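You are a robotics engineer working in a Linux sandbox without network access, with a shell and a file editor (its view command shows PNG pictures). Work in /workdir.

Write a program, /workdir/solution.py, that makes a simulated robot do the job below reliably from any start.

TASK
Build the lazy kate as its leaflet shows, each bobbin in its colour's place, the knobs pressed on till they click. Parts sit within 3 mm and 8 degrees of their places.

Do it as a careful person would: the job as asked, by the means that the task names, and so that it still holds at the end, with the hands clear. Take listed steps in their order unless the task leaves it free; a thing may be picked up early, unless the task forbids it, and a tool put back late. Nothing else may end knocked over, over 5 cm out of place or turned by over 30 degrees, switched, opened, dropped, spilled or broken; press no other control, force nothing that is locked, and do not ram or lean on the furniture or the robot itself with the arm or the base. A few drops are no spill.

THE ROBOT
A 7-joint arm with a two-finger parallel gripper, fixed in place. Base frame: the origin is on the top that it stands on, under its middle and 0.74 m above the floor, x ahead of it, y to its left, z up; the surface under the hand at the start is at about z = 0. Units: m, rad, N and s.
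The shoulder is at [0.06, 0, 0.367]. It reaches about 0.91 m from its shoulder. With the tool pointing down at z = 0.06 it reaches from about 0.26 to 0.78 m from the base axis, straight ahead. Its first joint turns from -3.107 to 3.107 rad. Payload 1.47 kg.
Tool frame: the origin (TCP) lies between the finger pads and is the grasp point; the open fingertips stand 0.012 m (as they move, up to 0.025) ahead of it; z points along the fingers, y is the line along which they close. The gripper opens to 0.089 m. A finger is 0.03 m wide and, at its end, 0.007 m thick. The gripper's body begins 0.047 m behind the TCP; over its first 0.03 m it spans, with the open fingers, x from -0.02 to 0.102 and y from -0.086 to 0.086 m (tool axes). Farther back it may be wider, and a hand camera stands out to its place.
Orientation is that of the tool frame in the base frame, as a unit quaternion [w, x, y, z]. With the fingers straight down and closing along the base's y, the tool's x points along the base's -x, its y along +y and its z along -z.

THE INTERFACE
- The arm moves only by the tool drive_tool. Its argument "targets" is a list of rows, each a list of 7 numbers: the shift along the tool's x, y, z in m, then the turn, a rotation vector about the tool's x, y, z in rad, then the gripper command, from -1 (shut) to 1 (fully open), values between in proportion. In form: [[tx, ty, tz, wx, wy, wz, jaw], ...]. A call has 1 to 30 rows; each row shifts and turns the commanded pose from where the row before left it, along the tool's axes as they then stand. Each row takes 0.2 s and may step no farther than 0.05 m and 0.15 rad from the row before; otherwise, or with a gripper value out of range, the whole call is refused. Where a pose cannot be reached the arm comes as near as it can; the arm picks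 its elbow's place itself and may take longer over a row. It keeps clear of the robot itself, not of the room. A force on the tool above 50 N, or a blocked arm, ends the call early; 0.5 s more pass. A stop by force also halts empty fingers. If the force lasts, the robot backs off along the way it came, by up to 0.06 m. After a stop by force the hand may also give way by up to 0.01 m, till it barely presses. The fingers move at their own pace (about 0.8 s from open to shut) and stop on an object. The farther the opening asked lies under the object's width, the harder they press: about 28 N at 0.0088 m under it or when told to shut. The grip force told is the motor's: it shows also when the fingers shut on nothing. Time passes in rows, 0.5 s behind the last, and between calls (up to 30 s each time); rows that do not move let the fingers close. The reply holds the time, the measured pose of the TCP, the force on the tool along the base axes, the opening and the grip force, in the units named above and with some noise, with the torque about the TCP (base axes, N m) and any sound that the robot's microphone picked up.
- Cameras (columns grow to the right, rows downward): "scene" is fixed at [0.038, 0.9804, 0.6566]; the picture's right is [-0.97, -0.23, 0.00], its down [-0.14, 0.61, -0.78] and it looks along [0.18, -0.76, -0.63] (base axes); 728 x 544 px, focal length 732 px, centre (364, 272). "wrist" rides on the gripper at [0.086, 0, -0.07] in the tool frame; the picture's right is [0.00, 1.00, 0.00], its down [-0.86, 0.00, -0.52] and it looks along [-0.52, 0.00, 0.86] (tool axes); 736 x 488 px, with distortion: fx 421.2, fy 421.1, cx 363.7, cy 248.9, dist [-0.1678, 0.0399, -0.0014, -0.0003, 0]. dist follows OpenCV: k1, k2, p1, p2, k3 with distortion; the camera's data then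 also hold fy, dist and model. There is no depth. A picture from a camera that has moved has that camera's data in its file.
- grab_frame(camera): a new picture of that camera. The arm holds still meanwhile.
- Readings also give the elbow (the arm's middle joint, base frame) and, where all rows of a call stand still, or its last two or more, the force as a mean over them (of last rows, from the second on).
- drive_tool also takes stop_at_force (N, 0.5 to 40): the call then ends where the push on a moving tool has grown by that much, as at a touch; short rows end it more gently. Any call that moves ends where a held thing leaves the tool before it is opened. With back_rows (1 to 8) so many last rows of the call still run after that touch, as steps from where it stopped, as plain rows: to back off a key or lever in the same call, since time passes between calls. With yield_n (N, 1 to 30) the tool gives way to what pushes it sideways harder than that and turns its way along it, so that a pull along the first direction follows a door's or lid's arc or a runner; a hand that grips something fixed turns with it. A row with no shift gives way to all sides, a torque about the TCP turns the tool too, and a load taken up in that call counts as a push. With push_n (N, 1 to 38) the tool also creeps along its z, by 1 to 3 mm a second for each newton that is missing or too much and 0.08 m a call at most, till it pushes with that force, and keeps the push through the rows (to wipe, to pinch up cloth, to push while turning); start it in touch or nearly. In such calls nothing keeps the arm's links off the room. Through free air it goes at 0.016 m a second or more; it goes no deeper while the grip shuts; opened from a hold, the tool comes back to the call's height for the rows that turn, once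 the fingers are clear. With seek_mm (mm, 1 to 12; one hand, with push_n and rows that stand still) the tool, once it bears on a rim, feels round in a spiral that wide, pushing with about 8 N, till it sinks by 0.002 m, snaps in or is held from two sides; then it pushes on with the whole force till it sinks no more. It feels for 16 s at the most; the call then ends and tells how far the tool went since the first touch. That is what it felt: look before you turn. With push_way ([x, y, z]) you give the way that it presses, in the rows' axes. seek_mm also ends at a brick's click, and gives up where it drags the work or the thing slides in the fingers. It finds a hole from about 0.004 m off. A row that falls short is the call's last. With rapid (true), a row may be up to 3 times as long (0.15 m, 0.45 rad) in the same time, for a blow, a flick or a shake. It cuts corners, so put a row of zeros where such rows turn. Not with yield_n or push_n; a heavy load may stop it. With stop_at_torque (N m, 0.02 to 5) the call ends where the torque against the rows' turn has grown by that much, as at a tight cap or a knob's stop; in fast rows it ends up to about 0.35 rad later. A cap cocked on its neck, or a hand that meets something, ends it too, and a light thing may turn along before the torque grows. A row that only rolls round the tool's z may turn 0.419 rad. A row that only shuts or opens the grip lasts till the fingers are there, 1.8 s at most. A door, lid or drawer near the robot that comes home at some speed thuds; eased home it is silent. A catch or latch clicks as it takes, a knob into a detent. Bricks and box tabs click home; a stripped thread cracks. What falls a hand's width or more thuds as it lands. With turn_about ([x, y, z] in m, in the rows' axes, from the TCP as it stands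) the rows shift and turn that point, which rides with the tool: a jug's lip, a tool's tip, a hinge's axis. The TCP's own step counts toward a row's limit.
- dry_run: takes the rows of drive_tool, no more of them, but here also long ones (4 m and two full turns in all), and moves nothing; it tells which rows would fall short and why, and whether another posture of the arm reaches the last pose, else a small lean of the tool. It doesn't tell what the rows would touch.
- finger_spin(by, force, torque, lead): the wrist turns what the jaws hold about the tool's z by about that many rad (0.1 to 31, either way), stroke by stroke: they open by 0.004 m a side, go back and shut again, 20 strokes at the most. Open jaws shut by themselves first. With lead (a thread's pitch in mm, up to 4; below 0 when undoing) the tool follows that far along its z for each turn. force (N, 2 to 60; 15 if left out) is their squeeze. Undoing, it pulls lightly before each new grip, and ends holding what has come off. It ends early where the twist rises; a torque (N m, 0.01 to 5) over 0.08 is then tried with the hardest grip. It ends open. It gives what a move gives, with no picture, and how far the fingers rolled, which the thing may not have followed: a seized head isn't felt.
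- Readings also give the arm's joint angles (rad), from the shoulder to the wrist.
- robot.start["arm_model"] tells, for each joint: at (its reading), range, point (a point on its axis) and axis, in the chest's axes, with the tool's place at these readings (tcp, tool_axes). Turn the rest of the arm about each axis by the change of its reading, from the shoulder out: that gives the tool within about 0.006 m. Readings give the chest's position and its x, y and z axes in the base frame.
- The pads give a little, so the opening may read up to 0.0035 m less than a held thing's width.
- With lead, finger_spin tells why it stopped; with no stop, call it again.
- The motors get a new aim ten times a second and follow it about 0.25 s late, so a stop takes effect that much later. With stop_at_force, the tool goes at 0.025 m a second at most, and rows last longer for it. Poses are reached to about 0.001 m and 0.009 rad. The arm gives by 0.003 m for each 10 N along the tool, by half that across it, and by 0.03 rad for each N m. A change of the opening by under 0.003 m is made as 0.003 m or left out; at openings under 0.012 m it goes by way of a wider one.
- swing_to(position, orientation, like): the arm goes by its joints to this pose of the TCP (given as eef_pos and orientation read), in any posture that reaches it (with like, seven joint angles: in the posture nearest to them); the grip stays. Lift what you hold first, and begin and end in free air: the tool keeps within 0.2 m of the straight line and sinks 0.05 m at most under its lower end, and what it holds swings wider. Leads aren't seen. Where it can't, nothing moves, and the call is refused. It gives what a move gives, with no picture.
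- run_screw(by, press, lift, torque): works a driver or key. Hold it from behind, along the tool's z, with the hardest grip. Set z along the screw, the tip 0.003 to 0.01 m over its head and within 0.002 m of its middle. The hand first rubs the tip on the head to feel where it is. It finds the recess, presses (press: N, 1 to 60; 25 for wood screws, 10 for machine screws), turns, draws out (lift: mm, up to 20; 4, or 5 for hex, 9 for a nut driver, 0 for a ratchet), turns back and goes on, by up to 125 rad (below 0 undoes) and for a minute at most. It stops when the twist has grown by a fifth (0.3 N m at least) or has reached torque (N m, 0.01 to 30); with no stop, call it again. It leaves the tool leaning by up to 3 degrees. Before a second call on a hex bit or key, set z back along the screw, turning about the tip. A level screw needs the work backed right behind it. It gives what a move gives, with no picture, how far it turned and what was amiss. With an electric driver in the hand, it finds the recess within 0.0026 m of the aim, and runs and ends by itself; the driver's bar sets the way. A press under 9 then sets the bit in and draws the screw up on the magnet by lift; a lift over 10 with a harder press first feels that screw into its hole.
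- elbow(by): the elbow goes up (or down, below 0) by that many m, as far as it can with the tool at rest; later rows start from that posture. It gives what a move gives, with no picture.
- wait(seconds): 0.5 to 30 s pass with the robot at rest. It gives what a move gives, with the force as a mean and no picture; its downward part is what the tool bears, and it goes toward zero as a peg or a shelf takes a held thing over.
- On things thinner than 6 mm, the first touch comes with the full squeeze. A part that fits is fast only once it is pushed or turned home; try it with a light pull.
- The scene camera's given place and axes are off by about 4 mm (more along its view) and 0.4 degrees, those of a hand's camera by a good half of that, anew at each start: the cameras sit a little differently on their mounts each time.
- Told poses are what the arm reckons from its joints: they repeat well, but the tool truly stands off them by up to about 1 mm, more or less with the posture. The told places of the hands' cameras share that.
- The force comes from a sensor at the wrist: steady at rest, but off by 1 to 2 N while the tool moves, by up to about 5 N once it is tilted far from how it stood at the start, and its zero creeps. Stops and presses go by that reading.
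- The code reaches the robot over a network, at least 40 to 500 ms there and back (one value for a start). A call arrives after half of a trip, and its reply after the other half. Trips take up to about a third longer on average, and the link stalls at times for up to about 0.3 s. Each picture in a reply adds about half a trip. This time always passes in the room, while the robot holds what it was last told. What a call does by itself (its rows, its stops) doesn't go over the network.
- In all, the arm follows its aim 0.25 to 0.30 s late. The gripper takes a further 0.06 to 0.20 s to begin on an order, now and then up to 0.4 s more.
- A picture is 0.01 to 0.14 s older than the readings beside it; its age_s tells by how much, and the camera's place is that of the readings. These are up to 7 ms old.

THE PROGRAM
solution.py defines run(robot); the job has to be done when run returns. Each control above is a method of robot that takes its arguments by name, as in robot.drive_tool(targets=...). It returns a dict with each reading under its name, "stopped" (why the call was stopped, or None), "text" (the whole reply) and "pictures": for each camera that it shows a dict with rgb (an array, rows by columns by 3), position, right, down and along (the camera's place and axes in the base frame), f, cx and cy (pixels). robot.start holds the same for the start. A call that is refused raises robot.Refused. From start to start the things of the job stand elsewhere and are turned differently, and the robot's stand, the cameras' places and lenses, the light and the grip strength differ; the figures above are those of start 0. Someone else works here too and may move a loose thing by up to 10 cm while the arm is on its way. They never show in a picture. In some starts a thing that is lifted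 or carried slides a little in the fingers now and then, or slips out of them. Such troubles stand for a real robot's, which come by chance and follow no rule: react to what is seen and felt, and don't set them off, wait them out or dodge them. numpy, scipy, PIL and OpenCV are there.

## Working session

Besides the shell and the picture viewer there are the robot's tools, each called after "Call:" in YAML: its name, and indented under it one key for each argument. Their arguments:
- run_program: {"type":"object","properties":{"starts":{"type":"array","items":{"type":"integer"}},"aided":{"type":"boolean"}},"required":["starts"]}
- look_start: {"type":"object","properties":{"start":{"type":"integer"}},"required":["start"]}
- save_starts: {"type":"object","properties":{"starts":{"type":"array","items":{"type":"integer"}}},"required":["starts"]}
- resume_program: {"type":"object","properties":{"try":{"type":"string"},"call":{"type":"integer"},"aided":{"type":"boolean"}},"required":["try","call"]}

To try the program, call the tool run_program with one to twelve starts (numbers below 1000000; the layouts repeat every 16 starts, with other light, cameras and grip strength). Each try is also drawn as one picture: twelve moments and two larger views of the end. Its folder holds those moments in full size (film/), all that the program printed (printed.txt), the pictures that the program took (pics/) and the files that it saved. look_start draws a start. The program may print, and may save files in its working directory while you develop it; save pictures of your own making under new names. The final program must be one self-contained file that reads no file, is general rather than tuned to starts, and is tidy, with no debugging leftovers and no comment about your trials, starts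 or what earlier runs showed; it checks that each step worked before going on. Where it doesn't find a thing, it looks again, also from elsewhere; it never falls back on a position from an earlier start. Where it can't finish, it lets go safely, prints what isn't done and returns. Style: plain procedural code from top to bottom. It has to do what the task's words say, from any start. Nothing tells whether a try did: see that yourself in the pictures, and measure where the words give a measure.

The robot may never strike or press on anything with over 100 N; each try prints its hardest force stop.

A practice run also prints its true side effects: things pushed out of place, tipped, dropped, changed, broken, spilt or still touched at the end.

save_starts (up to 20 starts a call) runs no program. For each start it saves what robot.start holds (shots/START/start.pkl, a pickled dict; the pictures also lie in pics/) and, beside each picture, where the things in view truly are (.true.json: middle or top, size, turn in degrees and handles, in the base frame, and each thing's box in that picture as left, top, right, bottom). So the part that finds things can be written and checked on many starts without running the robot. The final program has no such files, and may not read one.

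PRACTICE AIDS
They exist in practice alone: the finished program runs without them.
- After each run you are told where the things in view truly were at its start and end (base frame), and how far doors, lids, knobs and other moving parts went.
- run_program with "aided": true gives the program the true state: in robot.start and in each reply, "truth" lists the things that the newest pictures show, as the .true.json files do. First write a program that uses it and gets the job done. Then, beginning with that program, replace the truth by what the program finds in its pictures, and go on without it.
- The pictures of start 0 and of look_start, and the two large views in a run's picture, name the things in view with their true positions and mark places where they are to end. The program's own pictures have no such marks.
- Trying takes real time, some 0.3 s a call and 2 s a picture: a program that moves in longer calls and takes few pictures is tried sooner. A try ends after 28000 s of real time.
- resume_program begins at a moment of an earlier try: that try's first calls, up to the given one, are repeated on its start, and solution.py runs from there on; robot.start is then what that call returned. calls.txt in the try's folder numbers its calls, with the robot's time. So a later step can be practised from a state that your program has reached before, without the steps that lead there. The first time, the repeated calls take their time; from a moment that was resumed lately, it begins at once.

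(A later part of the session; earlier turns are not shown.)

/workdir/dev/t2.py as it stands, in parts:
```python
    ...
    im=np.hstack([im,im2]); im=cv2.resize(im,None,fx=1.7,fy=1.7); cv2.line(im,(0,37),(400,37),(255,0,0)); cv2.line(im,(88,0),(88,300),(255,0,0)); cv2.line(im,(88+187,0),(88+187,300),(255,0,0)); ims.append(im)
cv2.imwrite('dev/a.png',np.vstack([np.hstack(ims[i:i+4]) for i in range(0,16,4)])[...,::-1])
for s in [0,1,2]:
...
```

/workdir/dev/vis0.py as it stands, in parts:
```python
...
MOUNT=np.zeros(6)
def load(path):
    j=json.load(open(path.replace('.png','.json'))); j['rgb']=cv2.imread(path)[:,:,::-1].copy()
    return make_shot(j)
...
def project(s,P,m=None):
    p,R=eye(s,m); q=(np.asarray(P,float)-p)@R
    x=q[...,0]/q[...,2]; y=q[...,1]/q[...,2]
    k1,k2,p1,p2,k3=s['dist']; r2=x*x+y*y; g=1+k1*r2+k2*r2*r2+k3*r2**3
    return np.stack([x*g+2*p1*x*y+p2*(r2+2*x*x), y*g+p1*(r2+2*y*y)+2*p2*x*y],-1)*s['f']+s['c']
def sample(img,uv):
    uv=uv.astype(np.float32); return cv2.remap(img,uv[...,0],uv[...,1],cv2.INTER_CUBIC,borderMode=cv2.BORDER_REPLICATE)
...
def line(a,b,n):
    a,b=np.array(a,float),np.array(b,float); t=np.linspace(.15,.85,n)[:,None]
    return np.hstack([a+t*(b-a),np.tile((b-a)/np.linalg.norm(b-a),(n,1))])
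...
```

Call:
run_program:
  starts: [0]

```text
start 0: the program ran to its end; ended at 41 s after 22 calls; force stops 0; side effects: none; picture: runs/006_start0/film.png
truly, at the start (base frame, m): kate base middle [0.273, 0.214, 0.017], turned -99.0 degrees; bobbin rod middle [0.383, -0.024, 0.087], turned -90.0 degrees; leather brake disc middle [0.286, -0.032, 0.01], turned 82.0 degrees; plying bobbin middle [0.374, 0.497, 0.056], turned 43.0 degrees; bobbin rod middle [0.383, -0.094, 0.087], turned -90.0 degrees; leather brake disc middle [0.223, -0.093, 0.01], turned -88.0 degrees; plying bobbin middle [0.192, 0.581, 0.056], turned -93.0 degrees; bobbin rod middle [0.383, -0.164, 0.087], turned -90.0 degrees; leather brake disc middle [0.303, -0.166, 0.01], turned -90.0 degrees; plying bobbin middle [0.188, 0.484, 0.056], turned -68.0 degrees; yarn guide middle [0.337, 0.609, 0.068], turned -78.0 degrees; rod knob middle [0.228, -0.029, 0.019], turned -90.0 degrees; rod knob middle [0.224, -0.155, 0.019], turned 70.0 degrees; rod knob middle [0.16, -0.213, 0.013], turned -91.0 degrees; lazy kate tray middle [0.276, 0.533, 0.015], turned -78.0 degrees; lazy kate leaflet middle [0.554, 0.222, 0.133], turned -91.0 degrees
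truly, at the end (base frame, m): kate base middle [0.273, 0.214, 0.017], turned -99.0 degrees; bobbin rod middle [0.383, -0.024, 0.087], turned -90.0 degrees; leather brake disc middle [0.286, -0.032, 0.01], turned 82.0 degrees; plying bobbin middle [0.374, 0.497, 0.056], turned 43.0 degrees; bobbin rod middle [0.383, -0.094, 0.087], turned -90.0 degrees; leather brake disc middle [0.223, -0.093, 0.01], turned -88.0 degrees; plying bobbin middle [0.192, 0.581, 0.056], turned -93.0 degrees; bobbin rod middle [0.383, -0.164, 0.087], turned -90.0 degrees; leather brake disc middle [0.303, -0.166, 0.01], turned -90.0 degrees; plying bobbin middle [0.188, 0.484, 0.056], turned -68.0 degrees; yarn guide middle [0.337, 0.609, 0.068], turned -78.0 degrees; rod knob middle [0.228, -0.029, 0.019], turned -90.0 degrees; rod knob middle [0.224, -0.155, 0.019], turned 70.0 degrees; rod knob middle [0.16, -0.213, 0.013], turned -91.0 degrees; lazy kate tray middle [0.303, -0.094, 0.016], turned -90.0 degrees; monks cloth middle [0.13, -0.63, 0.026], its own corners [[0.145, -0.63, 0.003], [0.213, -0.57, 0.006], [0.09, -0.66, 0.003], [0.006, -0.605, 0.001]], 18% lying open
go 7.0 [115.7 646.8 253. ] err [-0.  -0.   0.2] F [0.4, 0.6, -1.1] [0.03, 0.09, 0.04] w 0.0889 0.0  {'mean force': [0.42, 0.58, -1.11]}
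[0.1157, 0.6468, 0.253] [-0.037, -0.108, 0.937, 0.329]
go 12.8 [115.8 646.6 253.2] err [ 0.1 -0.2  0.4] F [0.5, 0.5, -1.2] [0.04, 0.11, 0.05] w 0.0889 0.1  {'mean force': [0.58, 0.52, -1.27]}
[0.1158, 0.6466, 0.2532] [-0.261, 0.586, 0.739, 0.205]
go 15.8 [115.8 646.6 253.1] err [ 0.1 -0.2  0.3] F [0.6, 0.6, -1.3] [0.04, 0.12, 0.05] w 0.0167 0.1  {'mean force': [0.63, 0.52, -1.29]}
[0.1158, 0.6466, 0.2531] [-0.261, 0.586, 0.739, 0.205]
go 18.1 [115.8 646.6 253.1] err [ 0.1 -0.2  0.3] F [0.6, 0.5, -1.3] [0.04, 0.13, 0.06] w 0.0889 0.0  {'mean force': [0.7, 0.48, -1.25]}
go 23.2 [319.8 589.8 170.5] err [-0.2 -0.2  0.5] F [0.3, 0.5, -0.6] [-0.04, 0.0, -0.03] w 0.0889 0.1  {'mean force': [0.33, 0.63, -0.93]}
go 25.7 [319.9 600.3 170.2] err [-0.1  0.3  0.2] F [-0.1, 0.3, -0.2] [-0.04, -0.02, -0.04] w 0.0889 0.1  {'mean force': [0.02, 0.18, -0.2]}
go 28.0 [329.7 500.2 170.3] err [-0.3  0.2  0.3] F [-0.1, 0.0, 0.3] [0.0, 0.03, -0.02] w 0.0889 0.0  {'mean force': [-0.08, -0.37, 0.34]}
go 30.1 [329.6 500.1 300.4] err [-0.4  0.1  0.4] F [-0.1, 0.2, 0.4] [-0.02, 0.02, -0.02] w 0.0889 0.0  
go 38.2 [ 170.1 -234.9   70. ] err [0.1 0.1 0. ] F [0.5, -0.1, -0.2] [0.02, 0.09, 0.0] w 0.0889 0.0  {'mean force': [0.82, -0.33, -0.84]}
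go 40.5 [ 170.2 -249.6  250. ] err [0.2 0.4 0. ] F [0.4, -0.4, 0.0] [0.06, 0.07, -0.03] w 0.0889 0.0
```

```bash
cd /workdir && ls runs/006_start0/pics/*.png | xargs -n1 basename | tr '\n' ' '; cat > dev/t4.py <<'E'
import sys,glob; sys.path.insert(0,'dev')
import vis0
from vis0 import *
def plane(s,o,ex,ey,xr,yr,res,grid=0.01,lab=2):
    a,b=np.meshgrid(np.arange(xr[0],xr[1],res),np.arange(yr[0],yr[1],res))
    im=sample(s['rgb'],project(s,np.array(o)+a[...,None]*np.array(ex)+b[...,None]*np.array(ey))).copy()
    for k in range(int(np.ceil(xr[0]/grid)),int(xr[1]/grid)+1):
        x=int((k*grid-xr[0])/res); cv2.line(im,(x,0),(x,8),(255,0,0))
        if k%lab==0: cv2.putText(im,str(round(k*grid*1000)),(x-8,20),0,.35,(255,0,0)); im[::6,min(x,im.shape[1]-1)]=(255,0,0)
    for k in range(int(np.ceil(yr[0]/grid)),int(yr[1]/grid)+1):
        y=int((k*grid-yr[0])/res); cv2.line(im,(0,y),(8,y),(255,0,0))
        if k%lab==0: cv2.putText(im,str(round(k*grid*1000)),(10,y+4),0,.35,(255,0,0)); im[min(y,im.shape[0]-1),::6]=(255,0,0)
    return im
if __name__=='__main__':
    sc=sorted(glob.glob('runs/006_start0/pics/*scene.png'))[1:]; wr=sorted(glob.glob('runs/006_start0/pics/*wrist.png'))[1:]
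    ims=[]
    for f,q,ax in zip(sc,[[-0.037,-0.108,0.937,0.329],[-0.261,0.586,0.739,0.205],[-0.261,0.586,0.739,0.205]],[0,1,1]):
        R=Rot.from_quat(q[1:]+q[:1]).as_matrix()
        ims.append(plane(load(f),[0.1157,0.6467,0.253],R[:,ax],R[:,2],(-0.12,0.12),(-0.26,0.04),0.0005))
    vis0.MOUNT[:]=np.array([1.14,2.46,-3.41+1.2,-.96,1.52,-1.09])*1e-3
    a=np.radians(12); g=plane(load(wr[1]),[0.336,0.609,0],[np.sin(a),-np.cos(a),0],[0,0,-1],(-0.03,0.03),(-0.135,0.015),0.00025,0.005)
    b=plane(load(wr[2]),[0.373,0.497,0],[0,-1,0],[0,0,-1],(-0.04,0.04),(-0.135,0.015),0.00025,0.005)
    a=np.radians(-200);k=plane(load(wr[3]),[0.159,-0.213,0],[np.sin(a),-np.cos(a),0],[0,0,-1],(-0.03,0.03),(-0.045,0.015),0.0001,0.005,1)
    p=plane(load('runs/004_start0/pics/103_scene.png'),[0,0,0.1],[0,-1,0],[-1,0,0],(-0.2,0.2),(-0.25,0.3),0.001,0.02,2)
    top=np.hstack([i[:600] for i in ims]); bot=np.hstack([g[:600],b[:600],k[:600,100:500],cv2.copyMakeBorder(p,0,60,0,0,0)[:600]])
    W=max(top.shape[1],bot.shape[1]); pad=lambda i:cv2.copyMakeBorder(i,0,0,0,W-i.shape[1],0)
    cv2.imwrite('dev/a.png',np.vstack([pad(top),pad(bot)])[...,::-1])
E
python3 dev/t4.py
```

```text
000_scene.png 000_wrist.png 004_scene.png 008_scene.png 010_scene.png 015_wrist.png 017_wrist.png 020_wrist.png 026_wrist.png 
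```

View /workdir/dev/a.png

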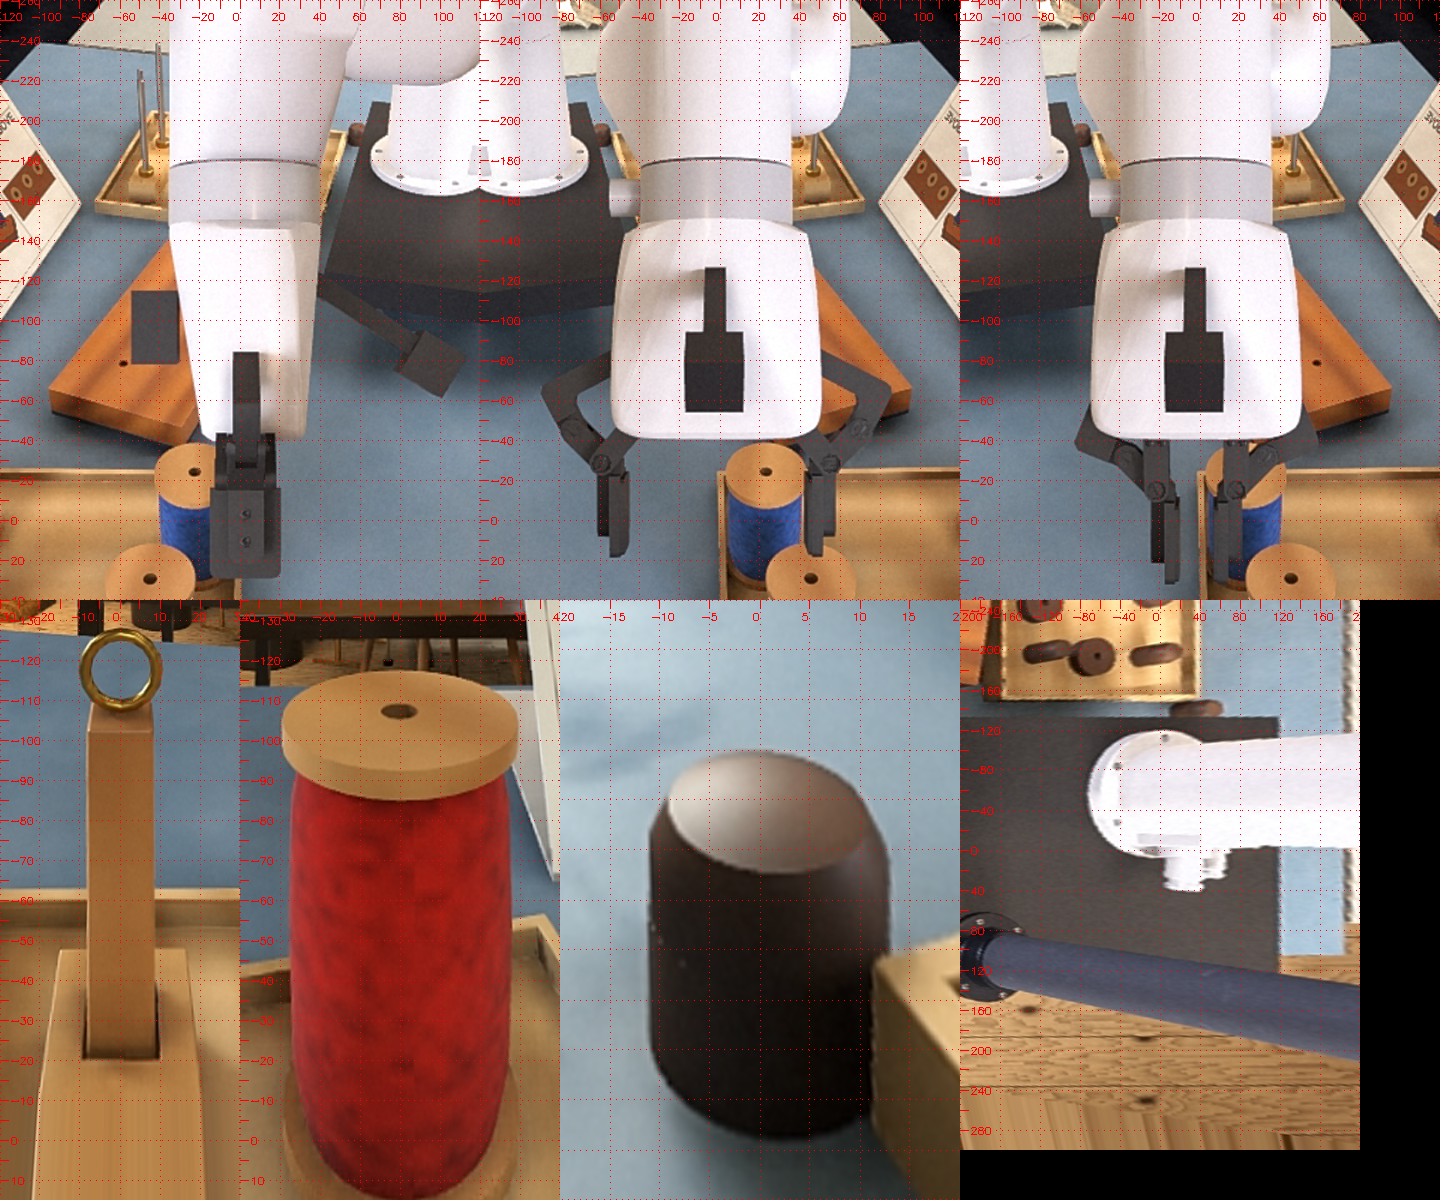

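```bash
cd /workdir && cat > dev/t5.py <<'E'
import sys,glob; sys.path.insert(0,'dev')
import vis0
from vis0 import *
from t4 import plane
ims=[plane(load(f'shots/{s}/pics/000_scene.png'),[0,0,0.1],[0,-1,0],[-1,0,0],(-0.26,0.16),(-0.2,0.22),0.001,0.02,2)[:420,:420] for s in (4,7,14)]
vis0.MOUNT[:]=np.array([1.14,2.46,-3.41+1.2,-.96,1.52,-1.09])*1e-3
t=plane(load('runs/004_start0/pics/097_wrist.png'),[0.302,-0.094,0.018],[0,-1,0],[-1,0,0],(-0.14,0.14),(-0.14,0.14),0.000666,0.01,2)[:420,:420]
# leaflet: triangulate corners from pictures
a=np.radians(-91); ex=np.array([np.cos(a),np.sin(a),0]); ey=np.array([-ex[1],ex[0],0])
o=np.array([0.553,0.222,0])-ey*0.0965
L=[]
for f in ['runs/004_start0/pics/095_wrist.png','runs/003_start0/pics/003_wrist.png']:
    th=np.radians(60); up=ey*np.cos(th)+np.array([0,0,np.sin(th)])
    L.append(plane(load(f),o,ex,-up,(-0.24,0.24),(-0.33,0.03),0.000666,0.02,2)[:540,:720])
top=np.hstack(ims+[t]); bot=np.hstack(L)
W=max(top.shape[1],bot.shape[1]); pad=lambda i:cv2.copyMakeBorder(i,0,0,0,W-i.shape[1],0)
cv2.imwrite('dev/a.png',np.vstack([pad(top),pad(bot)])[...,::-1])
E
python3 dev/t5.py
```

```text
(no output)
```

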